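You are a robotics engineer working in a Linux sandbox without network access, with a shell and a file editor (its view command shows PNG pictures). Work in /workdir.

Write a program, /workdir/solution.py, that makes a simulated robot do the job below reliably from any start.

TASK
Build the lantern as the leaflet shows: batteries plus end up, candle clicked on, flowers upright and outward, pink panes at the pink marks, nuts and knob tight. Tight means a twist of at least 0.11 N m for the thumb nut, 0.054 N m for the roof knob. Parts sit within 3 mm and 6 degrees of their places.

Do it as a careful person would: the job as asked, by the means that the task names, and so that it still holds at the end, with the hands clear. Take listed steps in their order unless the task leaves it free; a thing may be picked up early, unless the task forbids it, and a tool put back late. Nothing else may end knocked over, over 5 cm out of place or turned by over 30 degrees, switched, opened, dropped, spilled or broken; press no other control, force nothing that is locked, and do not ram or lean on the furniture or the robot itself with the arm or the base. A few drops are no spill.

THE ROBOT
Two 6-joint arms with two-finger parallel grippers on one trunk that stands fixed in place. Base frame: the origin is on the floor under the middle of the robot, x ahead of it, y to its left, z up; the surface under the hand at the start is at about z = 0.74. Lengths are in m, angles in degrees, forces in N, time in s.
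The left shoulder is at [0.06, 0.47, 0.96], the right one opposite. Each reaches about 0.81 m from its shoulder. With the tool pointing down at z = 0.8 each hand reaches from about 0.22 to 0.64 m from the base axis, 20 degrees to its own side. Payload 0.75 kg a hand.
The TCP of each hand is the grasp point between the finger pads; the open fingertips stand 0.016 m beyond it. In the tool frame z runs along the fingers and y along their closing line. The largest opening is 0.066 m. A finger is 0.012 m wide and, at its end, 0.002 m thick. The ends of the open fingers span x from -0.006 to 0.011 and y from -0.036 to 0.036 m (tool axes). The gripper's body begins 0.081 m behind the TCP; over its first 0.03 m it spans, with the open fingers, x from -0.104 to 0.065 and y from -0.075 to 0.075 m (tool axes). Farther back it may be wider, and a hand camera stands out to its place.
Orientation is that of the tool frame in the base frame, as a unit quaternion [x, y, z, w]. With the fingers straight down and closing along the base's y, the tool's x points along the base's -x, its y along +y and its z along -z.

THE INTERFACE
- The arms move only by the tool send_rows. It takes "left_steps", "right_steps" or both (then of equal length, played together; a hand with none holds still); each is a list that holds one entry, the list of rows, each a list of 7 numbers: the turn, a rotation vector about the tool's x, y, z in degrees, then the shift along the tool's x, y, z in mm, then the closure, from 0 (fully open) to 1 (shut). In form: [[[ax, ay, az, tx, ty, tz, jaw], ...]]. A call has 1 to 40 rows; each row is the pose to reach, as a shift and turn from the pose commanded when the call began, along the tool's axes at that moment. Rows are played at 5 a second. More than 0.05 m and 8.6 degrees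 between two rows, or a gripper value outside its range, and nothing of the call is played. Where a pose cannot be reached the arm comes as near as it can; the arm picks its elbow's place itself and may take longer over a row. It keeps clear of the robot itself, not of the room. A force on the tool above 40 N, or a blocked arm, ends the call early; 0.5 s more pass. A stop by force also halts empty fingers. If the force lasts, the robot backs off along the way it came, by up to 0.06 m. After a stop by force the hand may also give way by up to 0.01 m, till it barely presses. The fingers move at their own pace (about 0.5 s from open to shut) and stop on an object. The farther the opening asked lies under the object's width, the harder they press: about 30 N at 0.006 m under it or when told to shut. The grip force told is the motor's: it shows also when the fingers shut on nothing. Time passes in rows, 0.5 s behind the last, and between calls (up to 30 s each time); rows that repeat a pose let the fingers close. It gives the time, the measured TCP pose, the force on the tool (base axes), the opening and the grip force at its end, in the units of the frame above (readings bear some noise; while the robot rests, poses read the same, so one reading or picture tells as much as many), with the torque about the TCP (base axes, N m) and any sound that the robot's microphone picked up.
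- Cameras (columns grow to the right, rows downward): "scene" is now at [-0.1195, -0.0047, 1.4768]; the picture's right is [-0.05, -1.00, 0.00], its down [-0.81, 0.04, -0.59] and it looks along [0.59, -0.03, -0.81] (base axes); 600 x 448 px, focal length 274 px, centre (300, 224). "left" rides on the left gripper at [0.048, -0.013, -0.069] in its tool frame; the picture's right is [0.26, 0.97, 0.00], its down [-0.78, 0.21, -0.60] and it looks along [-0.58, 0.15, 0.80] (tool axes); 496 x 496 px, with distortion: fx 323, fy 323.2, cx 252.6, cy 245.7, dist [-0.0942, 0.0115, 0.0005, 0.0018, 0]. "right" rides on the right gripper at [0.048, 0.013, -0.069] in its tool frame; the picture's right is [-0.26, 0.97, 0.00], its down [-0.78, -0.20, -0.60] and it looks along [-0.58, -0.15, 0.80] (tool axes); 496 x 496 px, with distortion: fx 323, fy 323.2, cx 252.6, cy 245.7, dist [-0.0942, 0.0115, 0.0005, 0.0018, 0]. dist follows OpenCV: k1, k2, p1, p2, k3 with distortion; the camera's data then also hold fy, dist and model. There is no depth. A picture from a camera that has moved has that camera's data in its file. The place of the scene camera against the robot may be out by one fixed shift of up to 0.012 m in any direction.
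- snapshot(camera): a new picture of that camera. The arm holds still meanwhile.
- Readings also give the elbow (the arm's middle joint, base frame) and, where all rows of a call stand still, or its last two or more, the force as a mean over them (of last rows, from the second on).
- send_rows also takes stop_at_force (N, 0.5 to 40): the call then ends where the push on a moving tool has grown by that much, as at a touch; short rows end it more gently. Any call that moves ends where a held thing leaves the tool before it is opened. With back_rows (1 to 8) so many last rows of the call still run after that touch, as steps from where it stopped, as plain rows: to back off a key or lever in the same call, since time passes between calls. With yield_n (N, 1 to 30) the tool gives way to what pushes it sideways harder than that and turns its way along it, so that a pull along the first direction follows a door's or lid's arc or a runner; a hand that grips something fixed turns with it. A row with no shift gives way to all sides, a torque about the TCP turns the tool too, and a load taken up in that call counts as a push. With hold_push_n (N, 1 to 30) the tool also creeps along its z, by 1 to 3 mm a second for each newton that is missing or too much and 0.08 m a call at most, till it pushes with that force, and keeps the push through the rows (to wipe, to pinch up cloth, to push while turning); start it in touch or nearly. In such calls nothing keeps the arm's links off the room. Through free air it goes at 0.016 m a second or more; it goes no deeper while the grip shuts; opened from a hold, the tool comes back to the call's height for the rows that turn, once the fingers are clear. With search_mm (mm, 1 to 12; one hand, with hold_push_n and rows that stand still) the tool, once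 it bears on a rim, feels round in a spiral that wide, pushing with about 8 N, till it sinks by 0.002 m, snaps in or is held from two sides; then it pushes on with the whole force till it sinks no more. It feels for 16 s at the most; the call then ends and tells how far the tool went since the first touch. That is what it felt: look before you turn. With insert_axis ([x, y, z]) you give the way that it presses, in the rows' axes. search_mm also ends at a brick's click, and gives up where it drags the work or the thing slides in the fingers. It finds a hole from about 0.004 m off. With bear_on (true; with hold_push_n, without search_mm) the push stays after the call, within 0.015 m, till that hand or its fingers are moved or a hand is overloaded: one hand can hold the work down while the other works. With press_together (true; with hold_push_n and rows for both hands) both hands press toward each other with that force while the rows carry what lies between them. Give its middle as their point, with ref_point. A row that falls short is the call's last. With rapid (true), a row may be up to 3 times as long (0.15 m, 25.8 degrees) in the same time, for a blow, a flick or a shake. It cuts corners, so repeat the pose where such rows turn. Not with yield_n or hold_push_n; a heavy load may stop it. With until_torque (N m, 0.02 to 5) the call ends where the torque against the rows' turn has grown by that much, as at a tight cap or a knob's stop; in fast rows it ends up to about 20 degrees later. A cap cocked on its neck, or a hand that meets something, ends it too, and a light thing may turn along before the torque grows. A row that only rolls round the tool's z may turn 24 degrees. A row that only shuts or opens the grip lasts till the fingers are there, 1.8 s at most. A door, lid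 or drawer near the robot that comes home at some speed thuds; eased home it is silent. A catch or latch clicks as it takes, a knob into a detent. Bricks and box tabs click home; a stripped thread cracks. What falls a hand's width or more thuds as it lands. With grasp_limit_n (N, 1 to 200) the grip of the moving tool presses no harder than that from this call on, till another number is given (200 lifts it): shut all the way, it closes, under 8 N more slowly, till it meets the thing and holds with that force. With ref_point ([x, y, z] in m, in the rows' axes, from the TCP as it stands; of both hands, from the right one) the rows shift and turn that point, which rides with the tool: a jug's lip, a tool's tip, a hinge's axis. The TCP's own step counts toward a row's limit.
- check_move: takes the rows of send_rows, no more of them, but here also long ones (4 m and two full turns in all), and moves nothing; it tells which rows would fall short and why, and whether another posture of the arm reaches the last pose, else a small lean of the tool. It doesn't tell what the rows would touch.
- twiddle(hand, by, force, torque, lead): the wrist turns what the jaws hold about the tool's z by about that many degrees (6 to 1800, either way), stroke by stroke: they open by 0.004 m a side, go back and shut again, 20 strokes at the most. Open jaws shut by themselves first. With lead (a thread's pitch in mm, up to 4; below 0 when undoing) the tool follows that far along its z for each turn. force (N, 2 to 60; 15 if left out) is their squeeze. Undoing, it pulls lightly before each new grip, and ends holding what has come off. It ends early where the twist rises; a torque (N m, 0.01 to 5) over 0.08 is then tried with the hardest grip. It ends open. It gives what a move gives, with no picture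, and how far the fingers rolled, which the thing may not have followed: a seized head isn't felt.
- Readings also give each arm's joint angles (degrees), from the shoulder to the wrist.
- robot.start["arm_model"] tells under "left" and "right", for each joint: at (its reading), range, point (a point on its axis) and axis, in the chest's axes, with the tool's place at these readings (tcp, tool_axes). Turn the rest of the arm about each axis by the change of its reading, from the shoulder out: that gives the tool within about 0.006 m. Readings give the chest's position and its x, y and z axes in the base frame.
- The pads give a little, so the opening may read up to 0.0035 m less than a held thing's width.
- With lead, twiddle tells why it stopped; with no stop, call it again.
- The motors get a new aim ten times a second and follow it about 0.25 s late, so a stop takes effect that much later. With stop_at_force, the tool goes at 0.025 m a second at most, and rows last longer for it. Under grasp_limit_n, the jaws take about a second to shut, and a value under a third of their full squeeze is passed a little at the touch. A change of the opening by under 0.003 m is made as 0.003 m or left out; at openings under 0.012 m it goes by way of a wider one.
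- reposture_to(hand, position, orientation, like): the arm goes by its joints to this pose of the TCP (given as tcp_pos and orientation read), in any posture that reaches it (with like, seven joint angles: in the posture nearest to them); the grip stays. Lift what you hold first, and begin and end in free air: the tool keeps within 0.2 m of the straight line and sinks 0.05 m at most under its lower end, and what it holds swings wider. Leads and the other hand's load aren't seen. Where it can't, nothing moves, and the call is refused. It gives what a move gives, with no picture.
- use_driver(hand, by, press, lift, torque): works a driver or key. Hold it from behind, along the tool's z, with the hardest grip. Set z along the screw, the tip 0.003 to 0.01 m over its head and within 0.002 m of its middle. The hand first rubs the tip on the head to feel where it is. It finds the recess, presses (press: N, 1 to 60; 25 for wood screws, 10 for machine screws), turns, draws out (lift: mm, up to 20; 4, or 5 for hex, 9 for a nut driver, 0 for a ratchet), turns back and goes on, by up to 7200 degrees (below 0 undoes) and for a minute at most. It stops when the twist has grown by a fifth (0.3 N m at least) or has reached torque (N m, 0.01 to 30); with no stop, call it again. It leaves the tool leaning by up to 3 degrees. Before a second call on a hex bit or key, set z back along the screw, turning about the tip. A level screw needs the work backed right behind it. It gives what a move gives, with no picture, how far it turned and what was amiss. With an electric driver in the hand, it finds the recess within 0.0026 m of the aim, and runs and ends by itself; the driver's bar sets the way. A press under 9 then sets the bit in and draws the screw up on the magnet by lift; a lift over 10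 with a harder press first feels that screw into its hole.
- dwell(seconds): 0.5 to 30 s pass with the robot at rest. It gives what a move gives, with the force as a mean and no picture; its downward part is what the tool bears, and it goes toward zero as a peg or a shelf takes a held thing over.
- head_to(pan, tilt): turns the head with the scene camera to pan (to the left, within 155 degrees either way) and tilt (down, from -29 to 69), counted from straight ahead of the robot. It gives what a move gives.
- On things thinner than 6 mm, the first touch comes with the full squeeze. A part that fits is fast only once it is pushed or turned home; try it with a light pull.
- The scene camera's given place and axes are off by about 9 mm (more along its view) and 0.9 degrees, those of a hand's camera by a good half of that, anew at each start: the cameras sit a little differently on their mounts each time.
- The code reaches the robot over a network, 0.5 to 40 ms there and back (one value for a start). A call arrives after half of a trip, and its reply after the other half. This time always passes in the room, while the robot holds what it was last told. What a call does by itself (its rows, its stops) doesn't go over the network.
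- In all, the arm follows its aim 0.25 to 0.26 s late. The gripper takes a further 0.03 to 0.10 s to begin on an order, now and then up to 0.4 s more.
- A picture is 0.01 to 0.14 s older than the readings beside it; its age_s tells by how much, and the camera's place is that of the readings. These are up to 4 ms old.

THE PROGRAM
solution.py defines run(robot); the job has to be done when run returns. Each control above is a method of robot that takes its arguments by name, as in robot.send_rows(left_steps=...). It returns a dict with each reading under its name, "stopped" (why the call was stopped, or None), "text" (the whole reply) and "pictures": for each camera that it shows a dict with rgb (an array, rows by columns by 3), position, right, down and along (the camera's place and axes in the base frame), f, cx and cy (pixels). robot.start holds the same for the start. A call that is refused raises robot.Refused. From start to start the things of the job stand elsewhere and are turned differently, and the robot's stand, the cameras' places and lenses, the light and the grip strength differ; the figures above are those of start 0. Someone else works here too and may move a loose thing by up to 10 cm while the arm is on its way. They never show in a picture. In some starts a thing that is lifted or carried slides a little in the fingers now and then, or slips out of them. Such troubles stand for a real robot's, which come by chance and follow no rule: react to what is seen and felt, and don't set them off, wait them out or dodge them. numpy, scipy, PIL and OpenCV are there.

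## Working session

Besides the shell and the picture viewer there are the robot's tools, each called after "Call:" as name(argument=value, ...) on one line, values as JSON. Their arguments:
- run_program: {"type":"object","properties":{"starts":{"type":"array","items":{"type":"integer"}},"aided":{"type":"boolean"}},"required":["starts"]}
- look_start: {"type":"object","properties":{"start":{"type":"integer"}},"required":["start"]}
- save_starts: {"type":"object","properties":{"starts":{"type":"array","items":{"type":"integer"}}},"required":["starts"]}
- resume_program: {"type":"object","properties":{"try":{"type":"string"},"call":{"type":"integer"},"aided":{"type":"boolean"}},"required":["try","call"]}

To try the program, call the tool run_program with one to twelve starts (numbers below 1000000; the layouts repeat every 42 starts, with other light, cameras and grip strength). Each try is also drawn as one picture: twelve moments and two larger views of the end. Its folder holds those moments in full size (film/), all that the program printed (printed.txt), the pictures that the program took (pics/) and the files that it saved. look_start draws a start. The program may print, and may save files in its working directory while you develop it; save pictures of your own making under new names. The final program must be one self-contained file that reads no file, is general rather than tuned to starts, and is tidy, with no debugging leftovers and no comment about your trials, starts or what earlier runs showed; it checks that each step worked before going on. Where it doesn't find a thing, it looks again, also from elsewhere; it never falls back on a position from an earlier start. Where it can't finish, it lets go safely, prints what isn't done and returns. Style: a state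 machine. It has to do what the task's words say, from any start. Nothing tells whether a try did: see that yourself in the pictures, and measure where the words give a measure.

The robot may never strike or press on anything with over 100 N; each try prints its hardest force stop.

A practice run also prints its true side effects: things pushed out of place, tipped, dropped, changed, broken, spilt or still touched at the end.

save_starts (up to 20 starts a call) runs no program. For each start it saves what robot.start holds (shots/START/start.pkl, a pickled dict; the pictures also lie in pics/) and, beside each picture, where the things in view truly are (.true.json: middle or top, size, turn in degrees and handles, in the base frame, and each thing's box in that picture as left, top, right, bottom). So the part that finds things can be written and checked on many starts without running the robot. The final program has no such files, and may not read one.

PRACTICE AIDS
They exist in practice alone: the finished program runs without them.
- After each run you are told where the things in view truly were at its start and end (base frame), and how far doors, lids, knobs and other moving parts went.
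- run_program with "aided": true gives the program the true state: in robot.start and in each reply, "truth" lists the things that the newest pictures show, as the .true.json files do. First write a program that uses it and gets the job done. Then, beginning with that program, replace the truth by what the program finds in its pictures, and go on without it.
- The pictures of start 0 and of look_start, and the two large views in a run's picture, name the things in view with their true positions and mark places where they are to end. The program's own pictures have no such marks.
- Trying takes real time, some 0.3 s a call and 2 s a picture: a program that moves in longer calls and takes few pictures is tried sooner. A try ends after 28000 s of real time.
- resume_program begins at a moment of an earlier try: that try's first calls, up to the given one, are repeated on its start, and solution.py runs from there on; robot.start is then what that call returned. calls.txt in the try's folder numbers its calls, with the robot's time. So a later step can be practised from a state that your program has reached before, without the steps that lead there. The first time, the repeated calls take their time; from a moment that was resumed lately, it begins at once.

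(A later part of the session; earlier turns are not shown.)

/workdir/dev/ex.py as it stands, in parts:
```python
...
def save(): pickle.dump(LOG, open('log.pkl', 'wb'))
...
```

```bash
cd /workdir; cat src/s80_job.py; cat src/s58_find.py
```

```text
from s70_skills import *


# ---------------------------------------------------------------- the job, as a state machine

def leaflet_steps(cell):
    """The goals in the leaflet's order; of like parts, those farthest from the robot come first."""
    base, (holder,), (frame,), (roof,) = cell.base, cell.loose(HOLDER), cell.loose(FRAME), cell.loose(ROOF)
    sides = [pose(R=rot_z(k * np.pi / 2)) @ pose((-50, 0, DECK)) for k in range(4)]
    return ([Goal(HOLDER, base, pose((0, 0, POCKET)), 6)]
            + [Goal(BATTERY, holder, pose((0, y, 9.4)), 36.4, drops=(24,)) for y in (-BORE, BORE)]
            + [Goal(CANDLE, holder, pose((0, 0, 9.3)), 36.5, hover=26)]
            + [Goal(POST, base, pose((x, y, POCKET)), ROD_TOP - POCKET) for x, y in RODS]
            + [Goal(PANES[k % 2], base, sides[k], 114, drops=(24, 36, 48), hover=24) for k in (2, 1, 3, 0)]
            + [Goal(FRAME, base, pose((0, 0, POCKET + 120)), 17)]
            + [Goal(NUT, base, pose((x, y, POCKET + 126)), 11.2, drops=(7,), play=11) for x, y in RODS]
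            + [Goal(ROOF, frame, pose((0, 0, 0.4)), 5.6)]
            + [Goal(KNOB, roof, pose((0, 0, 45.5)), 7.6, drops=(6.4,), play=11)])


class Builder:
    """Each state is a method that does one step, checks it, and returns the next state; a Trouble leads to recover."""

    def __init__(self, robot):
        self.cell = Cell(robot)
        self.eyes, self.planner = Eyes(self.cell), Planner(self.cell)
        self.finder, self.skills = Finder(self.cell, self.eyes), Skills(self.cell, self.eyes, self.planner)
        self.goals = leaflet_steps(self.cell)
        self.part = self.move = self.last_seen = None
        self.pictures, self.passed_over = [], []
        self.troubles = self.regrips = 0
        self.ready = self.trusted = False

    def run(self, state):
        while state:
            note(f"[{self.cell.robot.n}]", state.__name__, self.part.kind.name if self.part else "")
            try:
                state = state()
            except Exception as trouble:
                if not isinstance(trouble, Trouble): import traceback; traceback.print_exc(file=sys.stdout)
                self.troubles += 1
                print(f"Trouble: {trouble}")
                state = None if state == self.give_up else self.recover if self.troubles < 10 else self.give_up
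        print("Not done: " + ", ".join(goal.kind.name for goal in self.goals) if self.goals else "The lantern is built.")

    @property
    def goal(self):
        return self.goals[0]

    def locate_kit(self):
        """With the arms out of the way, the scene camera shows where the kit and the leaflet are."""
        cell = self.cell
        for arm in cell.arms:
            arm.repose(cell.rest_posture(arm))
        for pan, tilt in ((0, 48), (-12, 55), (12, 42), (0, 62)):
            cell.arms[0].call("head_to", pan=pan, tilt=tilt)
            picture = cell.snapshot("scene")
            kit, found = find_kit(picture)
            if found:
                cell.lay_out(kit, find_leaflet(picture))
                return self.calibrate
        print("The kit is not to be seen.")
        return self.give_up

    def calibrate(self):
        """Each hand's camera looks at the base from several sides, which tells where that arm truly is."""
        cell, eyes, target = self.cell, self.eyes, np.array([-30, 0, 30.0])
        cell.expect_anything(True)
        for arm in cell.arms:
            cell.park(arm.partner)
            lines = []
            for elevation in (70, 50, 40, 60, 75, 45, 65):
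                picture = eyes.looks[arm.hand] < 3 and eyes.watch(arm, target, eyes.base_marks(), elevation, lines[-2:], distances=(280, 320))
                if picture:
                    note("  cal", arm.hand, {k: v and int(100 * v) for k, v in picture.shares.items()})
                    lines.append(target - picture.camera[:3, 3])
                    self.pictures += [picture.cut()] if eyes.looks[arm.hand] else []
            if eyes.looks[arm.hand] < 3:
                raise Trouble(f"the {arm.hand} camera does not make out the base")
        self.ready = True
        return self.search

    def search(self):
        """Looks for all parts whose place is unknown."""
        cell = self.cell
        self.finish()
        cell.expect_anything(True)
        self.finder.search(cell.lost(), self.last_seen, self.pictures)
        cell.expect_anything(False)
        self.pictures, self.last_seen = [], None
        return self.choose

    def candidates(self):
        """The parts that would do for the next goal and whose place is known; one that is stuck in the seat must go first."""
        parts = [part for part in self.cell.loose(self.goal.kind) if part.pose is not None and self.goal.part in (None, part)]
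        return [part for part in parts if self.over_seat(part.pose[:3, 3], 8)] or parts

    def choose(self):
        """Picks out the part for the next goal: the easiest to take, unless that one has given trouble."""
        if not self.goals:
            return self.finish
        parts = self.candidates()
        if not parts:
            raise Trouble(f"found no {self.goal.kind.name}")
        self.part = min(parts, key=lambda part: 4 * self.passed_over.count(part) + self.planner.effort(part)) if parts[1:] else parts[0]
        return self.plan if self.cell.holder(self.part) else self.inspect

    def inspect(self):
        before = self.part.middle
        pictures = self.finder.inspect(self.part)
        if self.part.pose is None:
            self.pictures, self.last_seen = pictures, before
            raise Trouble(f"the {self.part.kind.name} is not where it was")
        self.trusted = self.trusted and length(self.part.middle - before) < 2.5
        return self.plan

    def plan(self):
        """Decides on the next move, or on errands that must come first."""
        part, goal = self.part, self.goal
        self.regrips += 1
        if self.regrips > 12:
            self.regrips = 0
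            raise Trouble(f"gets no fit grip on the {part.kind.name}")
        if isinstance(goal, Errand):
            name, self.move = self.planner.errand_step(goal)
            return getattr(self, name)
        if part.kind in (HOLDER, BATTERY, CANDLE) and not self.cell.holder(part) and goal.detours < 3:
            self.goals[:0] = self.planner.errands(part)
            if self.goal is not goal:
                note("  errands", [errand.kind.name for errand in self.goals[:self.goals.index(goal)]])
                goal.detours += 1
                return self.choose
        name, self.move = self.planner.first_step(part, goal, self.lift())
        note("  chain", name != "clear" and (self.planner.chain[0], self.planner.chain[1][0], self.move.arm.hand if name != "hand_over" else "", goal.drop))
        return getattr(self, name)

    def clear(self):
        """A part that can be taken, but by no grip that leads on, is first put down in the open."""
        self.goal.cleared = True
        self.goals.insert(0, Errand(self.part))
        return self.choose

    def over_seat(self, point, within):
        return isinstance(self.goal, Goal) and length((point - self.goal.pose[:3, 3])[:2]) < within

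    def lift(self):
        """How far the part has to rise to be free; one that is stuck in its seat has farther to go."""
        point = self.part.pose[:3, 3]
        return max(30.0, self.goal.pose[2, 3] + self.goal.depth + 10 - point[2]) if self.over_seat(point, 10) else 30.0

    def pick(self):
        self.planner.failed.append(self.move)
        self.trusted = not self.skills.pick(self.part, self.move, self.lift() + 2, self.trusted)
        self.planner.failed.pop()
        return self.inspect if self.trusted else self.plan

    def hand_over(self):
        self.skills.hand_over(self.part, *self.move)
        return self.plan

    def set_down(self):
        self.skills.set_down(self.move)
        if isinstance(self.goal, Errand):
            self.goal.done = True
        return self.inspect

    def place(self):
        self.planner.failed.append(self.move)
        self.goal.tried = True
        self.skills.place(self.part, self.goal, self.move)
        if self.part.kind is CANDLE and not self.skills.click(self.move.arm):
            raise Trouble("the candle does not click on")
        self.skills.release(self.move)
        return self.verify

    def verify(self):
        """Checks that the part is in its seat, or on its thread."""
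        part, goal = self.part, self.goal
        threaded = part.kind in (NUT, KNOB)
        part.pose = self.finder.check_seat(part, goal, 6.0 * threaded)
        if part.pose is None:
            self.last_seen = goal.pose[:3, 3]
            raise Trouble(f"the {part.kind.name} is not in its place")
        miss = offset(part.pose, goal.pose)
        note("  seated", show(miss), "base", show(offset(self.cell.base.pose, np.eye(4)))[[0, 1, 5]])
        if part.kind is NUT and miss[2] < -1.5:
            part.pose = part.pose @ END_OVER_END[NUT]
            raise Trouble("the thumb nut lies upside down on the frame")
        if length(miss[:2]) > 2.6 or miss[2] > (8.5 if threaded else 3.0) or length(miss[3:]) > (12 if threaded else 5) * DEG:
            raise Trouble(f"the {part.kind.name} is not seated")
        part.pose, part.built = nudged(goal.pose, miss * (1, 1, threaded, 0, 0, 1)), goal.parent.kind is not STAND
        return self.screw if threaded else self.advance

    def screw(self):
        """Tightens the nut or knob; a lantern that stands too far off for good strokes is first drawn nearer."""
        goal = self.goal
        stroke = self.planner.stroke(self.part, goal.pose[:3, 3])
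        if goal.kind is NUT and goal.detours < (1 if stroke else 3) and not (stroke and stroke.angle > 55 * DEG):
            goal.detours += 1
            self.cell.home = self.planner.nearer_home()
            return self.slide
        if not stroke:
            raise Trouble(f"found no way to turn the {self.part.kind.name}")
        self.skills.screw(self.part, goal, stroke)
        return self.advance

    def slide(self):
        frame = next(part for part in self.cell.parts if part.kind is FRAME)
        for _, _, stance in self.planner.takes(frame, 0.0)[:1]:
            self.skills.slide(stance, self.cell.home)
        return self.screw if self.part else self.choose

    def advance(self):
        """Goes on to the next goal; a lantern that has crept far while a nut was turned is first drawn back."""
        base, done = self.cell.base.pose, self.goals.pop(0)
        self.part, self.passed_over, self.planner.failed, self.troubles, self.regrips = None, [], [], 0, 0
        astray = offset(base, pose(self.cell.home))
        crept = length(astray[:2]) > 22 or length(base[:2, 3]) > 34 or abs(astray[5]) > 15 * DEG
        return self.slide if done.kind is NUT and crept else self.choose

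    def recover(self):
        """Frees the hands, and goes on from what they hold and what is known."""
        cell, part, fell_in = self.cell, self.part, False
        for arm in cell.arms:
            if arm.held and arm.empty:
                self.last_seen = apply(arm.tool @ arm.grip, arm.held.kind.middle)
                fell_in = self.over_seat(self.last_seen, 25)
                arm.held.pose = None
                arm.held = None
            if arm.way_out:
                arm.relax()
                self.skills.withdraw(arm)
        if not self.ready:
            return self.calibrate if cell.leaflet else self.locate_kit
        if not self.goals:
            return self.finish
        if self.eyes.base_lost:
            self.finder.watch(60 * UP, ring(0, 0, DECK, 130, 16), 70, [], distances=(300,))
        if cell.holder(part):
            self.skills.examine(cell.holder(part))
            return self.plan
        if part and part.built:
            part.built = False
            return self.verify
        self.passed_over.append(part)
        tried = isinstance(self.goal, Goal) and self.goal.tried
        if part and part.pose is None and (fell_in or (tried and self.troubles % 3 == 2)):
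            return self.verify
        return self.search if self.last_seen is not None or not self.candidates() else self.choose

    def give_up(self):
        """Puts down what is held, if there is a safe place for it, and clears the hands."""
        for arm in self.cell.arms:
            if arm.held and arm.empty:
                arm.held = None
            self.skills.withdraw(arm)
        for arm in self.cell.arms:
            if arm.held:
                self.skills.set_down(self.planner.put_away(arm))
        return self.finish

    def finish(self):
        for arm in sorted(self.cell.arms, key=lambda arm: -self.cell.room(arm, arm.q[None], 100.0)[0]):
            self.cell.park(arm)


def run(robot):
    builder = Builder(robot)
    builder.run(builder.locate_kit)
from s57_eyes import *


# ---------------------------------------------------------------- finding loose parts

CELL = 4.0
LOOK_ALIKES = (ROOF,), (FRAME,), (CANDLE,), (POST,), (HOLDER,), (PANES[0],), (PANES[1],), (NUT, KNOB), (BATTERY,)


def clear_of(points, things):
    """Which of the points lie in none of the things."""
    free = np.ones(len(points), bool)
    for shape, T in things:
        local = apply(inverse(T), points)
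        for planes, _, middle, radius in shape.solids:
            k = np.flatnonzero(length(local - middle) < radius)
            free[k] &= (local[k] @ planes[:, :3].T + planes[:, 3]).max(1) > 0
    return free


def find_kit(picture):
    """The kit's pose in the robot's frame, and whether the scene picture bears it out; the picture gets its pose in the kit's frame."""
    group = [(racks_shape(), np.eye(4)), (BASE.shape, np.eye(4))] + [(part.shape, part.pose) for part in racked_parts()]
    fit = Fit([(picture, picture.told, [])], group)
    match = max((fit.solve(pose((x, y, MAT_HEIGHT)), spread((25, 25, 6), (0.7, 0.7, 1.5))) for x in (440, 520) for y in (-90, -10, 70)),
                key=lambda match: match.share)
    picture.camera = inverse(match.pose) @ picture.told
    return pose(np.r_[match.pose[:2, 3], MAT_HEIGHT], rot_z(rot_log(match.pose[:3, :3])[2])), match.share > 0.4


def find_leaflet(picture):
    """The leaflet as things to keep clear of: where the picture shows it, or else wherever it could stand."""
    shape = leaflet_shape()
    fit = Fit([(picture, picture.camera, [])], [(shape, np.eye(4))])
    match = max((fit.solve(pose((195, y, 0), rot_z(yaw * DEG)), spread((25, 35, 0.5), (0.1, 0.5, 5)), 6)
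                 for y in (-50, 10, 70) for yaw in (-10, 10)), key=lambda match: match.share)
    note("leaflet", match.share, show(offset(match.pose, np.eye(4))))
    return [(shape, match.pose)] if match.share > 0.5 else [(shape, pose((165, y, 0))) for y in (-80, 80)]


class Sighting:
    """A guess at what lies somewhere and how, with the share of its edges and of its colours that the pictures bear out."""

    def __init__(self, kind, prior, cov, cost):
        self.kind, self.prior, self.cov, self.cost = kind, prior, cov, cost
        self.pose, self.edges, self.colour, self.views, self.merit = prior, 0.0, 0.0, 0, -1.0

    def take(self, match, colour):
        self.pose, self.edges, self.colour, self.views = match.pose, match.share, colour, int((match.shares > 0.35).sum())
        self.merit = match.merit + 0.4 * colour - self.cost

    @property
    def likely(self):
        return self.edges > 0.42 and self.colour > (0.25 if self.edges > 0.72 else 0.4) and self.edges + 0.4 * self.colour > 0.7


class Finder:
    """Finds loose parts: colours say where to look, and edges say what lies there and how."""

    def __init__(self, cell, eyes):
        self.cell, self.eyes = cell, eyes
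        x, y = np.meshgrid(np.arange(-252, 210, CELL), np.arange(-500, 490, CELL), indexing="ij")
        self.grid, self.grid_size = np.c_[x.ravel(), y.ravel(), 0 * x.ravel()], x.shape

    def floor(self, points):
        """The height of what is under the points: table, mat, racks or the base's deck."""
        cell, z = self.cell, np.full(len(points), TABLE)
        for solids, T in ((cell.ground[0].solids + cell.racks[0].solids, np.eye(4)), (BASE.shape.solids[:1], cell.base.pose)):
            local = apply(inverse(T), points)[:, :2]
            for _, skin, _, _ in solids:
                over = ((local > skin.min(0)[:2]) & (local < skin.max(0)[:2])).all(1)
                z[over] = np.maximum(z[over], skin[:, 2].max())
        return z

    def blur(self, values, sigma):
        return cv2.GaussianBlur(np.float32(values).reshape(self.grid_size), (0, 0), sigma / CELL).ravel()

    def spots(self, kind, pictures):
        """Places where the pictures show a part's colours and nothing known accounts for them, the best first."""
        size = min(np.ptp(kind.shape.skin, axis=0).min() / 2, 14.0)
        points = self.grid + (self.floor(self.grid) + max(size, 5.0))[:, None] * UP
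        votes = np.array([np.max([likeness(rgb, p.mat, colour) * (1, 0.6)[n] for n, colour in enumerate(kind.colours) if colour != "amber"], 0)
                          * p.inside(apply(inverse(p.camera), points)) for p in pictures for rgb in [p.colours(points)]])
        k = np.flatnonzero((votes.max(0) > 0.35) & clear_of(points + (18, 0, 0), self.cell.leaflet))
        things = self.cell.things()
        seen = np.array([p.shows(points[k], things, -2.5) for p in pictures])
        score = np.zeros(len(points))
        score[k] = (votes[:, k] * seen).sum(0) / (seen.sum(0) + 0.6)
        score = self.blur(score ** 2, 0.55 * size + 1)
        found = []
        while score.max() > 0.04 and len(found) < 24:
            found.append((score.max(), points[score.argmax()]))
            score[length(points - found[-1][1]) < 0.7 * kind.radius + 8] = 0
        return found

    def guesses(self, kind, point):
        """The ways a part may rest near a point: flat, leaning on the mat's edge, or in its stand."""
        reach = 4.5 + 0.2 * kind.radius
        edges = [(np.pi, point[0] - MAT[0]), (0, MAT[1] - point[0]), (-np.pi / 2, point[1] - MAT[2]), (np.pi / 2, MAT[3] - point[1])]
        leaning = [(heading, lean * DEG) for heading, inside in edges if -kind.radius - 5 < inside < 8
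                   for lean in ((7, 20, 33) if kind.radius > 20 else (20, 35, 50, 65))]
        for n, rest in enumerate(kind.rests):
            period = 360 // kind.turns if abs(rest[2, 2]) > 0.99 else 360
            yaws = np.arange(0, period, 30) * DEG if period > 30 else [0.0]
            for yaw, (heading, lean) in itertools.product(yaws, [(0, 0)] + leaning * (n == 0)):
                R = rot_z(heading) @ rot_y(lean) @ rot_z(yaw - heading) @ rest
                skin = (kind.shape.skin - kind.middle) @ R.T + point * (1, 1, 0)
                highest = (self.floor(skin) - skin[:, 2]).max()
                J, tilt = lever(-R @ kind.middle), 6 if lean else 0.8
                cov = J @ spread((reach, reach, 2.5 if lean else 0.6), (tilt, tilt, 10 if len(yaws) > 1 else 0.1)) @ J.T
                for z in {round(highest, 1), round(highest if lean else self.floor(point[None])[0] - skin[:, 2].min(), 1)}:
                    yield Sighting(kind, pose(np.r_[point[:2], z] - R @ kind.middle, R), cov, 0.03 * (lean > 0) + 0.02 * (n > 0))
        for part in racked_parts():
            if part.kind is kind and length((part.middle - point)[:2]) < 50:
                yield Sighting(kind, part.pose, spread((1.5, 4, 0.5), (0.5, 2, 1)), -0.02)

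    def painted(self, kind, T, views):
        """The share of a part's visible surface that has its colour; small areas of another colour count more."""
        right, whole = np.zeros((2, len(kind.colours)))
        for picture, camera, others in views:
            eye = apply(inverse(T), camera[:3, 3])
            for colour, middles, areas in kind.shape.patches:
                sight, n = unit(eye - middles), kind.colours.index(colour)
                weight = np.sum(areas * sight, 1) * (np.sum(unit(areas) * sight, 1) > 0.25) * ~kind.shape.hides(eye, middles + 0.5 * sight)
                points = apply(T, middles[weight > 0])
                weight = weight[weight > 0] * picture.shows(points, others)
                right[n] += weight @ likeness(picture.colours(points), picture.mat, colour)
                whole[n] += weight.sum()
        return (right / np.maximum(whole, 1)) @ whole ** 0.3 / max((whole ** 0.3).sum(), 1)

    def views(self, point, radius, pictures, without):
        """The pieces of the three pictures that show a place best, with the things that may stand in the way."""
        around = point + cuboid(*[(-1, 0, 1)] * 3) * (radius + 12)
        core = point + cuboid((-1, 0, 1), (-1, 0, 1), (0, 1)) * 0.4 * radius
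        things = [thing for thing in self.cell.things(without) if thing is not self.cell.ground]
        merits = [p.shows(core, things).mean() ** 2 / length(p.camera[:3, 3] - point) for p in pictures]
        views = []
        for k in np.argsort(merits)[::-1][:3]:
            if merits[k] > 3e-4:
                piece, eye = pictures[k].cut(around), pictures[k].camera[:3, 3]
                near = [(shape, T) for shape, T in things + piece.hands
                        if shape.hides(apply(inverse(T), eye), apply(inverse(T), around), -0.5 * radius - 5).any()]
                piece.hands = []
                views.append((piece, piece.camera, near))
        return views

    def identify(self, kinds, point, pictures, without=(), hints=()):
        """The best sighting of one of the kinds near a point, or None if no picture shows the place."""
        views, sightings = self.views(point, max(kind.radius for kind in kinds), pictures, without), []
        known = [(part.shape, part.pose) for part in self.cell.loose(*kinds) if part.pose is not None and part not in without]
        for kind in kinds if views else ():
            fit = Fit(views, [(kind.shape, np.eye(4))], (0.7, 0.01))
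            guesses = [hint for hint in hints if hint.kind is kind] + list(self.guesses(kind, point))
            for guess in guesses:
                match = fit.rough(guess.prior, guess.cov, 1, 600)
                guess.take(match, self.painted(kind, match.pose, views) if match.share > 0.25 else 0.0)
            for guess in sorted(guesses, key=lambda guess: -guess.merit)[:4]:
                match = fit.finish(guess.pose, guess.prior, guess.cov)
                guess.take(match, self.painted(kind, match.pose, views))
                sightings += [guess] * int(clear_of(apply(guess.pose, kind.middle[None]), known)[0])
        note("  seen", point.round(), [(s.kind.name[-4:], int(100 * s.edges), int(100 * s.colour), s.views, int(angle_between(s.pose[:3, 2], UP) / DEG)) for s in sorted(sightings, key=lambda s: -s.merit)[:4]])
        best = max(sightings, key=lambda sighting: sighting.merit, default=None)
        match = best and best.edges > 0.35 and turned_round(best.kind, best.pose, views)
        if match:
            best.take(match, self.painted(best.kind, match.pose, views))
        return best

    def detect(self, pictures, fresh, tried):
        """Gives a pose to each lost part that two pictures show; returns places that need a closer look.

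        Spots that are on the list of those tried come last, and only if a fresh picture shows them.
        """
        cell, unsure = self.cell, []
        for group in LOOK_ALIKES:
            lost = [part for part in cell.lost() if part.kind in group]
            spots = [(sum(kinds is group and length(point - old) < 10 for kinds, old in tried), score, point)
                     for score, point in (self.spots(group[0], pictures) if lost else ())]
            budget = len(lost) + 7
            for tries, score, point in sorted(spots, key=lambda spot: spot[0]):
                things = cell.things()
                if lost and budget and any(p.shows(point[None] + 2 * UP, things, 0.0)[0] for p in (fresh if tries else pictures)):
                    budget -= 1
                    tried.append((group, point))
                    best = self.identify(group, point, pictures)
                    part = best and best.likely and next((part for part in lost if part.kind is best.kind), None)
                    if part and best.views > 1:
                        part.pose = best.pose
                        lost.remove(part)
                    elif part or (best and best.colour > 0.65 and score > 0.12):
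                        unsure.append((score + bool(part), point, group))
        return [point for _, point, group in sorted(unsure, key=lambda entry: -entry[0]) if any(part.kind in group for part in cell.lost())]

    def watch(self, target, points, elevation, avoid, **options):
        """A picture by the arm on the target's side or else by the other one, or None."""
        cell = self.cell
        for arm in cell.arms[::1 if target[1] + cell.kit[1, 3] > 0 else -1]:
            if not arm.held:
                cell.park(arm.partner)
            picture = self.eyes.watch(arm, target, points, elevation, avoid, **options)
            if picture:
                return picture.cut()
        return None

    def close_looks(self, target, points, elevations, seen_through=()):
        """Pictures of some points from nearby, each from another side."""
        pictures = []
        for elevation in elevations:
            picture = self.watch(target, points, elevation, [target - p.camera[:3, 3] for p in pictures], seen_through=seen_through)
            pictures += [picture] * bool(picture)
        return pictures

    def search(self, wanted, near=None, pictures=()):
        """Looks over the table, first round the point near, until the wanted parts are all found or nothing is left unseen."""
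        cell, pictures, tried, examined, done = self.cell, list(pictures), [], [], 0
        points = self.grid + (self.floor(self.grid) + 6)[:, None] * UP
        need = (clear_of(points, cell.things()) & (np.abs(points[:, 1]) < 450) & (points[:, 0] < 180)).astype(float)
        if near is not None:
            need *= 1 + 30 * np.exp(-(length((points - near)[:, :2]) / 120) ** 2)
        counted = 0
        for n in range(26):
            for picture in pictures[counted:]:
                need[picture.shows(points, cell.things())] *= 0.25
            counted, target = len(pictures), points[self.blur(need, 55).argmax()]
            weight = need * (length(points - target) < 150)
            marks = points[cell.random.choice(len(points), 50, p=weight / weight.sum())]
            picture = self.watch(target, marks, (78, 58)[n % 2], [], distances=(270, 320))
            pictures += [picture] * bool(picture)
            need[length(points - target) < 50] *= 0.5
            if n % 2 and (near is not None or n > 4) and len(pictures) > done:
                unsure, done = self.detect(pictures, pictures[done:], tried), len(pictures)
                for point in [point for point in unsure if all(length(point - old) > 15 for old in examined)][:2]:
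                    examined.append(point)
                    pictures += self.close_looks(point, point + ring(0, 0, 2, 14, 8), (60, 45))
                if len(pictures) > done:
                    self.detect(pictures, pictures[done:], tried)
                    done = len(pictures)
                if all(part.pose is not None for part in wanted):
                    break
        note("  searched", n + 1, len(pictures), [part.kind.name for part in cell.lost()])

    def inspect(self, part):
        """Looks at a loose part from two sides and finds its pose anew; if it is not there, it counts as lost."""
        kind, point = part.kind, part.middle
        group = next(group for group in LOOK_ALIKES if kind in group)
        marks = apply(part.pose, kind.shape.skin[::len(kind.shape.skin) // 24 + 1])
        pictures = self.close_looks(point, marks[marks[:, 2] > point[2] - 0.5 * kind.radius], (55, 40), [part])
        J = lever(part.pose[:3, 3] - point)
        best = self.identify(group, point, pictures, [part], [Sighting(kind, part.pose, J @ spread(2, 4) @ J.T, 0.04)])
        part.pose = None
        if best and best.likely and self.cell.loose(best.kind):
            (part if best.kind is kind else self.cell.loose(best.kind)[0]).pose = best.pose
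        return pictures

    def check_seat(self, part, goal, over):
        """The pose of a part that should be at most over above its seat, or None if it is not to be seen there."""
        cell, kind = self.cell, part.kind
        part.pose = shifted(goal.pose, over * UP)
        pictures = [self.eyes.look(arm) for arm in cell.arms if not cell.parked(arm)]
        marks = apply(part.pose, kind.shape.skin[::len(kind.shape.skin) // 40 + 1])
        marks = marks[marks[:, 2] >= np.percentile(marks[:, 2], 65)]
        for closer in (False, True):
            if closer:
                pictures = self.close_looks(marks.mean(0), np.vstack([marks, self.eyes.base_marks()]), (40, 25), [part])
            heights = np.arange(-2, over + (20 if closer else 6), 2.5) if pictures else ()
            matches = [self.eyes.measure(part, pictures, shifted(goal.pose, h * UP), spread(1, 2), 2) for h in heights]
            match = max(matches, key=lambda match: match.merit, default=None)
            note("  seat", match and (match.shares, show(offset(match.pose, goal.pose))))
            if match and (match.share > 0.35 if closer else (match.shares > 0.45).sum() > 1
                          and length(offset(match.pose, goal.pose)[:3] - over * UP) < 2.2):
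                return match.pose
        return None
```

```bash
cd /workdir; cat src/s30_vision.py; grep -n "NUT\|nut_shape\|ENDS\|END_OVER" src/s25_parts.py; head -60 runs/047_start195/printed.txt
```

```text
from s25_parts import *


# ---------------------------------------------------------------- pictures and edge fitting

COLOURS = {
    "dark": ((-5, 0.035, -0.07), (-0.3, 0.26, 0.03)), "silver": ((-0.6, 0.06, -0.04), (1, 0.3, 0.04)),
    "navy": ((-2, -2, -0.04), (0.2, -0.25, 0.3)), "cream": ((-0.7, 0.24, 0.005), (1, 0.42, 0.08)),
    "brass": ((-3, 0.72, 0.11), (1, 4, 1.5)), "brown": ((-2, 0.3, -0.08), (-0.1, 0.65, 0.005)),
    "amber": ((-2, 0.6, 0.03), (1, 3, 0.8)), "pink": ((-1.5, 0.15, -0.5), (1, 0.8, -0.07)), "blue": ((-1, -0.8, -0.04), (1, -0.06, 0.08)),
    "unlit": ((-9, -9, -9), (-1.4, 9, 9)), "lit": ((-1.4, -9, -9), (9, 9, 9))}


def likeness(rgb, mat, colour):
    """From 0 to 1: how well the brightness, warmth and greenness of pixels, against the mat's, keep to a colour's bounds."""
    tone = np.log((rgb + 4) / (mat + 4)) @ np.array([[1 / 3, 1, -0.5], [1 / 3, 0, 1], [1 / 3, -1, -0.5]])
    low, high = COLOURS[colour]
    return np.clip(0.5 + np.minimum(tone - low, high - tone) / (0.3, 0.06, 0.03), 0, 1).min(-1)


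class Picture:
    """One camera picture with its lens, and the edge maps that fits are scored on.

    A look adds the camera's true pose, the hands' shapes, the mat's colour and the shares of the landmarks found.
    """

    def __init__(self, data):
        self.rgb = np.ascontiguousarray(data["rgb"])
        self.size = np.array(self.rgb.shape[1::-1])
        self.focal = np.array([data["f"], data.get("fy", data["f"])], float)
        self.centre = np.array([data["cx"], data["cy"]], float)
        self.dist = np.array(data.get("dist", np.zeros(5)), float)
        u, _, vt = np.linalg.svd(np.array([data["right"], data["down"], data["along"]]).T)
        self.told = pose(1000 * np.array(data["position"]), u @ vt)
        self.camera, self.hands, self.mat, self.shares = self.told, [], None, {}
        self.maps = {}
        self.grain = float(np.median(np.abs(self.slopes[0][::2, ::2])))

    @cached_property
    def smooth(self):
        return cv2.GaussianBlur(self.rgb.astype(np.float32), (0, 0), 0.7)

    @cached_property
    def slopes(self):
        return [cv2.Sobel(self.smooth, -1, i, 1 - i, ksize=3) / 8 for i in (1, 0)]

    @cached_property
    def floor(self):
        """The slope from which an edge begins to count."""
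        return 1.0 + 1.5 * self.grain + 0.012 * cv2.blur(self.smooth.mean(2), (5, 5))

    def cut(self, points=None):
        """A copy without the maps, of the whole picture or of the piece that shows the points."""
        piece = copy.copy(self)
        piece.maps = {}
        for name in ("smooth", "slopes", "floor"):
            piece.__dict__.pop(name, None)
        if points is not None:
            uv = self.pixels(points)
            low = np.clip(uv.min(0) - 20, 0, self.size - 40).astype(int)
            high = np.clip(uv.max(0) + 20, low + 40, self.size).astype(int)
            piece.rgb, piece.size, piece.centre = self.rgb[low[1]:high[1], low[0]:high[0]], high - low, self.centre - low
        return piece

    def pixels(self, points):
        return self.project(apply(inverse(self.camera), points))

    def colours(self, points):
        uv = np.clip(np.rint(self.pixels(points)).astype(int), 0, self.size - 1)
        return cv2.blur(self.rgb, (3, 3))[uv[:, 1], uv[:, 0]].astype(float)

    def shows(self, points, things, slack=-1.0):
        """Which of the points are in the picture, and not behind the hands or the things."""
        k = np.flatnonzero(self.inside(apply(inverse(self.camera), points)))
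        for shape, T in self.hands + things:
            back = inverse(T)
            k = k[~shape.hides(apply(back, self.camera[:3, 3]), apply(back, points[k]), slack)]
        return np.isin(np.arange(len(points)), k)

    def project(self, Q):
        """Pixels of points given in the camera's frame."""
        z = np.maximum(Q[..., 2], 1.0)
        x, y = Q[..., 0] / z, Q[..., 1] / z
        k1, k2, p1, p2, k3 = self.dist
        r2 = np.minimum(x * x + y * y, 2.5)
        g = 1 + r2 * (k1 + r2 * (k2 + r2 * k3))
        return self.centre + self.focal * np.stack([x * g + 2 * p1 * x * y + p2 * (r2 + 2 * x * x),
                                                    y * g + p1 * (r2 + 2 * y * y) + 2 * p2 * x * y], -1)

    def inside(self, Q, margin=3):
        uv = self.project(Q)
        return (Q[..., 2] > 15) & (uv > margin).all(-1) & (uv < self.size - 1 - margin).all(-1)

    def sample(self, image, uv):
        uv = np.asarray(uv, np.float32)
        return cv2.remap(image, uv[..., 0], uv[..., 1], cv2.INTER_LINEAR, borderMode=cv2.BORDER_REPLICATE)

    def edge_map(self, reach):
        """For 8 directions: how well an edge of that direction passes within reach pixels."""
        if 0 not in self.maps:
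            maps, (gx, gy) = [], self.slopes
            for a in np.arange(8) * np.pi / 8:
                c, s = np.float32(np.cos(a)), np.float32(np.sin(a))
                across, along = (np.sqrt((g * g).mean(2)) for g in (gx * c + gy * s, gy * c - gx * s))
                m = np.maximum(across - 1.2 * along, 0) / self.floor
                maps.append(m * m / (1 + m * m))
            self.maps[0] = np.uint8(255 * np.array(maps))
        if reach not in self.maps:
            disc = cv2.getStructuringElement(cv2.MORPH_ELLIPSE, (2 * reach + 1,) * 2)
            wide = [cv2.GaussianBlur(cv2.dilate(m, disc), (0, 0), 0.3 + 0.6 * reach) for m in self.maps[0]]
            self.maps[reach] = np.int8([0.5 * m - 0.3 * cv2.blur(m, (8 * reach + 9,) * 2) for m in wide])
        return self.maps[reach]

    def find_edges(self, uv, normal, reach):
        """The offset along each normal to the best edge nearby, and that edge's weight."""
        steps = np.arange(-np.ceil(reach) - 1, np.ceil(reach) + 1.25, 0.5)
        tangent = normal @ [[0, 1], [-1, 0]]
        at = uv[:, None] + steps[None, :, None] * normal[:, None]
        gx, gy = (sum(self.sample(g, at + k * tangent[:, None]) for k in (-1.2, 0, 1.2)) / 3 for g in self.slopes)
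        across = np.sqrt(((gx * normal[:, None, :1] + gy * normal[:, None, 1:]) ** 2).mean(2))
        along = np.sqrt(((gx * tangent[:, None, :1] + gy * tangent[:, None, 1:]) ** 2).mean(2))
        strength = np.maximum(across - 1.2 * along, 0)[:, 1:-1] / self.sample(self.floor, at)[:, 1:-1]
        before, here, after = across[:, :-2], across[:, 1:-1], across[:, 2:]
        weight = np.where((here >= before) & (here > after), strength ** 2 / (1 + strength ** 2), 0)
        merit = weight * (1 + strength) ** 0.3 * np.exp(-0.5 * (steps[1:-1] / (0.6 * reach)) ** 2)
        i, k = np.arange(len(uv)), merit.argmax(1)
        fine = 0.25 * (before[i, k] - after[i, k]) / np.minimum(before[i, k] - 2 * here[i, k] + after[i, k], -1e-6)
        return steps[1:-1][k] + np.clip(fine, -0.25, 0.25), weight[i, k]


class Match:
    """A fitted pose, the information behind it, and the share of the expected edges that was found, in all and per view."""

    def __init__(self, T, info, found, counts, surprise=0.0):
        self.pose, self.info, self.count = T, info, counts.sum()
        self.shares = (found / np.maximum(counts, 1))[counts >= 15]
        self.share = self.shares.mean() if len(self.shares) and self.count >= 25 else 0.0
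        self.merit = self.share - 0.002 * surprise


class Fit:
    """Fits the pose of a rigid group of shapes to the edges of one or more pictures.

    views: (picture, camera pose, [(shape, pose) that may hide the group]) in one common frame.
    group: [(shape, pose in the group's frame)].
    slack: by how much each view may be off sideways, and by what share of its distance along the line of sight.
    """

    def __init__(self, views, group, slack=(0.0, 0.0)):
        self.views, self.group, self.slack = views, group, slack

    def visible(self, T, limit=900):
        """For each view the edge samples in sight: points and tangents in the group's frame."""
        found = []
        for picture, camera, others in self.views:
            M = inverse(camera) @ T
            eye = inverse(M)[:3, 3]
            parts = [(A, *shape.edges_from(apply(inverse(A), eye))) for shape, A in self.group]
            P = np.vstack([apply(A, p) for A, p, _ in parts])
            D = np.vstack([d @ A[:3, :3].T for A, _, d in parts])
            sight = P - eye
            span = np.linalg.norm(np.cross(unit(sight), D), axis=1)
            keep = np.flatnonzero(picture.inside(apply(M, P)) & (span > 0.2))
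            if len(keep) > 3 * limit:
                keep = keep[np.linspace(0, len(keep) - 1, 3 * limit).astype(int)]
            for shape, A in self.group:
                keep = keep[~shape.hides(apply(inverse(A), eye), apply(inverse(A), P[keep]))]
            for shape, A in others:
                B = inverse(A) @ T
                keep = keep[~shape.hides(apply(B, eye), apply(B, P[keep] - 1.5 * unit(sight[keep])), -0.6)]
            if len(keep) > limit:
                keep = keep[np.linspace(0, len(keep) - 1, limit).astype(int)]
            found.append((P[keep], D[keep]))
        return found

    def linearise(self, T, seen, errors):
        """For each view, off by its error: pixels, edge normals and d(pixel)/d(nudge of T)."""
        out = []
        for (picture, camera, _), (P, D), error in zip(self.views, seen, errors):
            R = camera[:3, :3]
            arm = P @ T[:3, :3].T
            Q = (arm + T[:3, 3] + error - camera[:3, 3]) @ R
            uv = picture.project(Q)
            slope = np.stack([(picture.project(Q + 0.01 * R[k]) - uv) / 0.01 for k in range(3)], -1)
            tangent = unit(np.einsum("nij,nj->ni", slope, D @ T[:3, :3].T))
            out.append((uv, tangent @ [[0, 1], [-1, 0]], np.concatenate([slope, np.cross(arm[:, None], slope)], -1)))
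        return out

    def search(self, T, cov, keep, budget):
        """Poses within about 2.5 sigma of T where many edges of the right direction lie."""
        lines = self.linearise(T, self.visible(T, 160), np.zeros((len(self.views), 3)))
        if sum(len(uv) for uv, _, _ in lines) < 12:
            return [T], 1.0
        values, vectors = np.linalg.eigh(cov)
        root = vectors * np.sqrt(np.maximum(values, 0))
        effect = np.vstack([np.einsum("ni,nij->nj", n, J) for _, n, J in lines]) @ root
        _, sizes, axes = np.linalg.svd(effect / np.sqrt(len(effect)), full_matrices=False)
        step = 1.3
        while np.prod(2 * np.floor(2.5 * sizes / step) + 1) > 2 * budget:
            step *= 1.15
        counts = np.floor(2.5 * sizes / step).astype(int)
        if not counts.any():
            return [T], 1.0
        grid = np.array(list(itertools.product(*[np.arange(-c, c + 1) * step / (s + 1e-9) for c, s in zip(counts, sizes)])))
        grid = grid[(grid ** 2).sum(1) < 10]
        moves = grid @ axes @ root.T
        score = -0.004 * (grid ** 2).sum(1)
        for (picture, _, _), (uv, normal, J) in zip(self.views, lines):
            if len(uv):
                at = np.rint(uv + (moves @ J.reshape(-1, 6).T).reshape(len(moves), -1, 2)).astype(int)
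                at = np.clip(at, 0, picture.size - 1)
                direction = np.rint(np.arctan2(normal[:, 1], normal[:, 0]) * 8 / np.pi).astype(int) % 8
                score += picture.edge_map(int(np.clip(round(0.6 * step), 1, 4)))[direction, at[..., 1], at[..., 0]].sum(1) / (127 * len(effect))
        best = []
        while len(best) < keep and score.max() > -1:
            k = score.argmax()
            best.append(nudged(T, moves[k]))
            score[np.linalg.norm((grid - grid[k]) * sizes, axis=1) < 2.1 * step] = -2
        return best, step

    def refine(self, T, prior, cov, reaches):
        """Moves T onto the edges nearby, looking so many pixels far in each round."""
        m = len(self.views)
        sights = np.array([T[:3, 3] - camera[:3, 3] for _, camera, _ in self.views])
        roots = self.slack[0] * np.eye(3) + self.slack[1] * sights[:, :, None] * unit(sights)[:, None]
        stiffness, errors = block_diag(np.linalg.inv(cov), np.eye(3 * m)), np.zeros(3 * m)
        for n, reach in enumerate(reaches):
            if n % 3 == 0:
                seen = self.visible(T)
                counts = np.array([len(P) for P, _ in seen])
                if counts.sum() < 12:
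                    return Match(T, np.zeros((6, 6)), np.zeros(m), counts)
            rows = []
            for v, (uv, normal, J) in enumerate(self.linearise(T, seen, np.einsum("vij,vj->vi", roots, errors.reshape(m, 3)))):
                if len(uv):
                    A = np.zeros((len(uv), 6 + 3 * m))
                    A[:, :6] = np.einsum("ni,nij->nj", normal, J)
                    A[:, 6 + 3 * v:9 + 3 * v] = A[:, :3] @ roots[v]
                    rows.append((A, *self.views[v][0].find_edges(uv, normal, reach)))
            A, gap, weight = (np.concatenate(part) for part in zip(*rows))
            trust = np.repeat(240 / np.maximum(counts, 60), counts)
            x, away = np.zeros(6 + 3 * m), np.r_[offset(T, prior), errors]
            for _ in range(4):
                w = trust * weight / (1 + ((gap - A @ x) / (0.3 * reach)) ** 2) ** 2
                info = (A.T * w) @ A
                x = np.linalg.solve(info + stiffness, (A.T * w) @ gap - stiffness @ away)
            T, errors = nudged(T, x[:6]), errors + x[6:]
        found = np.bincount(np.repeat(range(m), counts), weight * np.exp(-0.5 * ((gap - A @ x) / 0.7) ** 2), m)
        info = info[:6, :6] - info[:6, 6:] @ np.linalg.solve(info[6:, 6:] + np.eye(3 * m), info[6:, :6])
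        away = np.r_[offset(T, prior), errors]
        return Match(T, info, found, counts, away @ stiffness @ away)

    def rough(self, prior, cov, keep, budget=2500):
        """The best match round the prior, not yet refined to the end."""
        starts, step = self.search(prior, cov, keep, budget)
        starts = [(T, step) for T in starts] + [(prior, 1.0)] * (keep > 1)
        return max((self.refine(T, prior, cov, (max(3, 1.5 * far), max(3, far), 2.5)) for T, far in starts), key=lambda match: match.merit)

    def finish(self, T, prior, cov):
        return self.refine(T, prior, cov, (2.5, 2, 2, 1.6, 1.6))

    def solve(self, prior, cov, keep=4):
        return self.finish(self.rough(prior, cov, keep).pose, prior, cov)


def turned_round(kind, T, views):
    """A nut or knob has much the same outline either way round: the match of the other way if its ends bear that out, else None."""
    if kind not in ENDS:
        return None
    J = lever(-T[:3, :3] @ kind.middle)
    fit, cov = Fit(views, [(kind.shape, np.eye(4))], (0.7, 0.01)), J @ spread(0.7, 2) @ J.T
    matches = [fit.finish(P, P, cov) for P in (T, T @ END_OVER_END[kind])]
    ends = Fit(views, [(ENDS[kind], np.eye(4))], (0.25, 0.0))
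    own, other = (ends.refine(match.pose, match.pose, spread(0.05, 0.05), (1.6, 1.6)).share for match in matches)
    note("  ends", own, other)
    return matches[1] if other > max(0.33, own + 0.15) else None
176:def nut_shape(body=True):
266:NUT = (Kind("thumb nut", nut_shape(), ROUND, 7, ANY_WAY).hold(22.6, on_axis(10), range(0, 61, 10))
272:ENDS = {NUT: nut_shape(False), KNOB: knob_shape(False)}
273:END_OVER_END = {NUT: about(7.5 * UP, rot_x(np.pi)), KNOB: about(8 * UP, rot_x(np.pi))}
[1334] verify thumb nut
  seat (array([0.58, 0.62]), array([-0.22,  0.81, -2.64, -0.45, -0.12,  0.  ]))
  seat (array([0.72, 0.53]), array([-0.31,  0.58, -2.76, -0.28,  0.12, -0.  ]))
  seated [-0.31  0.58 -2.76 -0.28  0.12 -0.  ] base [15.75 -7.87 -9.56]
Trouble: the thumb nut lies upside down on the frame
[1344] recover thumb nut
[1344] choose thumb nut
  time 13 cpu 6
[1344] inspect thumb nut
  seen [-26.  50. 147.] [(' nut', 63, 89, 2, 179), (' nut', 51, 0, 1, 0), (' nut', 45, 0, 1, 179), ('knob', 45, 0, 1, 90)]
  ends 0.47 0.36
[1350] plan thumb nut
  chain (np.float64(11.248631952051602), 'hand_over', 'left', 7)
[1350] pick thumb nut
  before grasp 0.64 132 [ 0.12 -0.62  0.02  0.49 -0.5   0.02]
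  approach miss [ 0.91 -0.58  0.21]
  gap 21.8 of 22.6
  in hand [0.55] [-0.06 -0.1   0.03  0.61 -0.41  0.18]  [15.75 -7.8  -9.51]
  ends 0.16 0.46
[1361] plan thumb nut
  chain (np.float64(1.8014053396386591), 'place', 'left', 7)
[1361] place thumb nut
  in hand [0.58 0.62] [ 0.18 -0.09 -0.94 -1.07 -2.   -0.34]  [15.74 -7.78 -9.48]
  hover miss [-0.58 -0.19  0.91] [-0.1   2.08  0.  ]
  entered [-0.48  0.44 -2.41]
  entered [ 0.07  0.34 -2.51]
  entered [ 0.34  0.26 -2.51]
  entered [ 0.53  0.13 -2.39]
  in hand [0.61 0.63] [-0.41  0.12  0.21  0.05  0.44 -0.  ]  [15.36 -7.58 -9.54]
  hover miss [ 0.45 -0.19 -0.19] [-1.13  0.72  0.  ]
  entered [ 0.42  1.11 -3.52]
  down 3.0 [0.92 0.63 0.67]
[1387] verify thumb nut
  seat (array([0.39, 0.21]), array([ 1.65, -0.9 ,  2.98, -0.34, -0.68,  0.01]))
  seat (array([0.24, 0.2 ]), array([ 1.6 , -0.47, -0.07, -0.42,  1.92,  0.01]))
Trouble: the thumb nut is not in its place
[1398] recover thumb nut
[1398] verify thumb nut
  seat (array([0.17]), array([ 0.11, -0.07,  0.65,  0.33, -0.48,  0.  ]))
  seat (array([0.24, 0.17]), array([ 0.82, -0.65,  0.92, -0.47,  0.23, -0.  ]))
Trouble: the thumb nut is not in its place
[1405] recover thumb nut
[1405] search thumb nut
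  seen [   4. -176.   22.] [('knob', 28, 42, 0, 90), ('knob', 21, 43, 0, 90), ('knob', 32, 4, 0, 90), ('knob', 28, 4, 0, 89)]
  seen [   4. -204.   22.] [('knob', 28, 47, 0, 89), ('knob', 29, 41, 0, 90), ('knob', 26, 43, 0, 90), ('knob', 26, 42, 0, 90)]
  seen [   4. -156.   22.] [('knob', 30, 43, 0, 90), ('knob', 30, 43, 0, 89), ('knob', 29, 40, 0, 0), ('knob', 30, 43, 0, 90)]
  seen [-36.  20.  28.] [(' nut', 72, 0, 1, 89), ('knob', 70, 0, 2, 89), ('knob', 65, 0, 2, 89), (' nut', 56, 0, 1, 89)]
  ends 0.0 0.0
  seen [-204. -320.    6.] [(' nut', 61, 86, 1, 90), (' nut', 53, 100, 1, 89), ('knob', 55, 93, 1, 90), (' nut', 56, 89, 1, 89)]
  ends 0.09 0.27
  seen [72.  0. 28.] [(' nut', 48, 0, 1, 90), ('knob', 46, 0, 1, 179), ('knob', 45, 0, 1, 89), ('knob', 41, 0, 1, 89)]
  ends 0.54 0.21
  seen [-204. -332.    6.] [(' nut', 39, 77, 1, 90), (' nut', 39, 74, 1, 90), ('knob', 30, 89, 1, 32), ('knob', 30, 89, 1, 34)]
  ends 0.3 0.22
  seen [136. 196.  -5.] [('knob', 24, 48, 1, 90), (' nut', 15, 17, 0, 0), (' nut', 16, 20, 0, 89), ('knob', 22, 5, 1, 89)]
  seen [ 68. -24.  28.] [('knob', 48, 0, 2, 179), ('knob', 27, 40, 0, 89), ('knob', 36, 0, 1, 90), ('knob', 34, 0, 1, 90)]
  ends 0.0 0.0
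  seen [72.  0. 28.] [('knob', 57, 0, 2, 0), ('knob', 51, 0, 2, 179), ('knob', 38, 22, 1, 90), (' nut', 29, 0, 0, 90)]
  ends 0.0 0.0
  seen [-204. -332.    6.] [('knob', 22, 84, 1, 33), (' nut', 31, 55, 1, 90), ('knob', 24, 53, 0, 89), ('knob', 24, 50, 0, 89)]
```

```bash
cd /workdir; sed -n 170,200p src/s25_parts.py; sed -n 262,291p src/s25_parts.py; python - <<'E'
from PIL import Image
import glob
fs=['fit1361_020','fit1361_021','fit1370_022','fit1370_023','fit1389_026','fit1389_027','fit1398_032','fit1398_033']
ims=[Image.open(f'/workdir/runs/047_start195/{f}.jpg') for f in fs]
print([i.size for i in ims])
W=max(i.size[0] for i in ims);H=max(i.size[1] for i in ims)
S=Image.new('RGB',(W*2,H*4))
for k,i in enumerate(ims): S.paste(i,((k%2)*W,(k//2)*H))
S.save('/tmp/a.png')
E
ls runs/047_start195/look* | head -30
```

```text
        shape.circle(0, 0, z, 36)
        for x, y in RODS:
            shape.circle(x, y, z, 3.6)
    return shape


def nut_shape(body=True):
    """Without its body's edges, what is left tells one end from the other."""
    shape = Shape(1.2 if body else 0.6, "brass")
    shape.barrel(0, 0, 0, 3, 6.4, rims=(True, not body))
    shape.barrel(0, 0, 3, 12, 11.3, rims=(body, body), outline=body)
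    for z in (0, 12):
        shape.circle(0, 0, z, 3.15)
    return shape


def roof_shape():
    shape = Shape(2.0, "dark")
    shape.barrel(0, 0, 0, 5.6, 35, rims=(True, False), outline=False)
    shape.barrel(0, 0, 5.6, 7.8, 46, outline=False)
    shape.barrel(0, 0, 7.8, 27.8, 46, 13.7, rims=(False, False))
    shape.barrel(0, 0, 27.8, 46, 13.7)
    shape.barrel(0, 0, 46, 54, 2.9, rims=(False, False))
    return shape


def knob_shape(body=True):
    """Like a nut with a dome on it; the dark bore marks its underside."""
    shape = Shape(1.2 if body else 0.6, "brass")
    shape.barrel(0, 0, 0, 3, 7)
    shape.barrel(0, 0, 3, 13, 12.8, 12.5, rims=(body, body), outline=body)
         .hold(3, [(0, y, 95) for y in (-26, -13, 0, 13, 26)], range(-90, 91, 10), 90)
         .hold(3, [(0, y, 103) for y in (-30, 0, 30)], range(-90, 91, 10), 90, 2)
         .hold(3, [(0, y, z) for y in (-26, 26) for z in (75, 45)], range(-105, 106, 15), 90, 0.3) for colour in ("pink", "blue")]
FRAME = Kind("top frame", frame_shape(), 4, 3).hold(30, [(-51, 0, 3)], range(-50, 51, 10), 90)
NUT = (Kind("thumb nut", nut_shape(), ROUND, 7, ANY_WAY).hold(22.6, on_axis(10), range(0, 61, 10))
       .hold(22.6, on_axis(7), range(75, 136, 15), cost=0.5).hold(22.6, on_axis(4), range(135, 181, 15), cost=0.5)
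       .hold(12, on_axis(6), [90], cost=4, short=1, roll=90))
ROOF = Kind("roof", roof_shape(), ROUND, 15, ((0, 0), (130, 0))).hold(27.4, on_axis(39), range(0, 71, 10)).hold(27.4, on_axis(40), (80, 90, 100), cost=3)
KNOB = (Kind("roof knob", knob_shape(), ROUND, 9, ANY_WAY).hold(25.4, on_axis(10), range(0, 61, 10))
        .hold(25.4, on_axis(7.5), range(75, 181, 15), cost=0.5).hold(18, on_axis(9), [90], cost=4, roll=90))
ENDS = {NUT: nut_shape(False), KNOB: knob_shape(False)}
END_OVER_END = {NUT: about(7.5 * UP, rot_x(np.pi)), KNOB: about(8 * UP, rot_x(np.pi))}


class Part:
    """One loose part: where it was last seen (None if lost), and whether it has been built in."""

    def __init__(self, kind, T):
        self.kind, self.shape, self.pose = kind, kind.shape, T
        self.built = kind is BASE

    @property
    def middle(self):
        return apply(self.pose, self.kind.middle)


def racked_parts():
    """The parts that come in their own stands on the mat."""
    return ([Part(POST, pose((65, 150 + 60 * k, 0))) for k in range(4)] + [Part(FRAME, pose((-90, 300, 14)))]
            + [Part(kind, pose((x + 0.4, y, 0), rot_y(-2.4 * DEG))) for kind, (x, y) in zip(PANES * 2, STANDS)])
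[(400, 400), (400, 400), (800, 400), (800, 400), (800, 400), (800, 400), (800, 400), (800, 400)]
runs/047_start195/look1335l.pkl
runs/047_start195/look1336r.pkl
runs/047_start195/look1341l.pkl
runs/047_start195/look1344l.pkl
runs/047_start195/look1347l.pkl
runs/047_start195/look1350l.pkl
runs/047_start195/look1354l.pkl
runs/047_start195/look1361l.pkl
runs/047_start195/look1368r.pkl
runs/047_start195/look1370l.pkl
runs/047_start195/look1379r.pkl
runs/047_start195/look1380l.pkl
runs/047_start195/look1388l.pkl
runs/047_start195/look1389r.pkl
runs/047_start195/look1395l.pkl
runs/047_start195/look1398l.pkl
runs/047_start195/look1399l.pkl
runs/047_start195/look1402l.pkl
runs/047_start195/look1405l.pkl
runs/047_start195/look1410l.pkl
runs/047_start195/look1415r.pkl
runs/047_start195/look1418r.pkl
runs/047_start195/look1421r.pkl
runs/047_start195/look1424r.pkl
runs/047_start195/look1427r.pkl
runs/047_start195/look1430r.pkl
runs/047_start195/look1433r.pkl
runs/047_start195/look1436r.pkl
runs/047_start195/look1439r.pkl
runs/047_start195/look1442r.pkl
```

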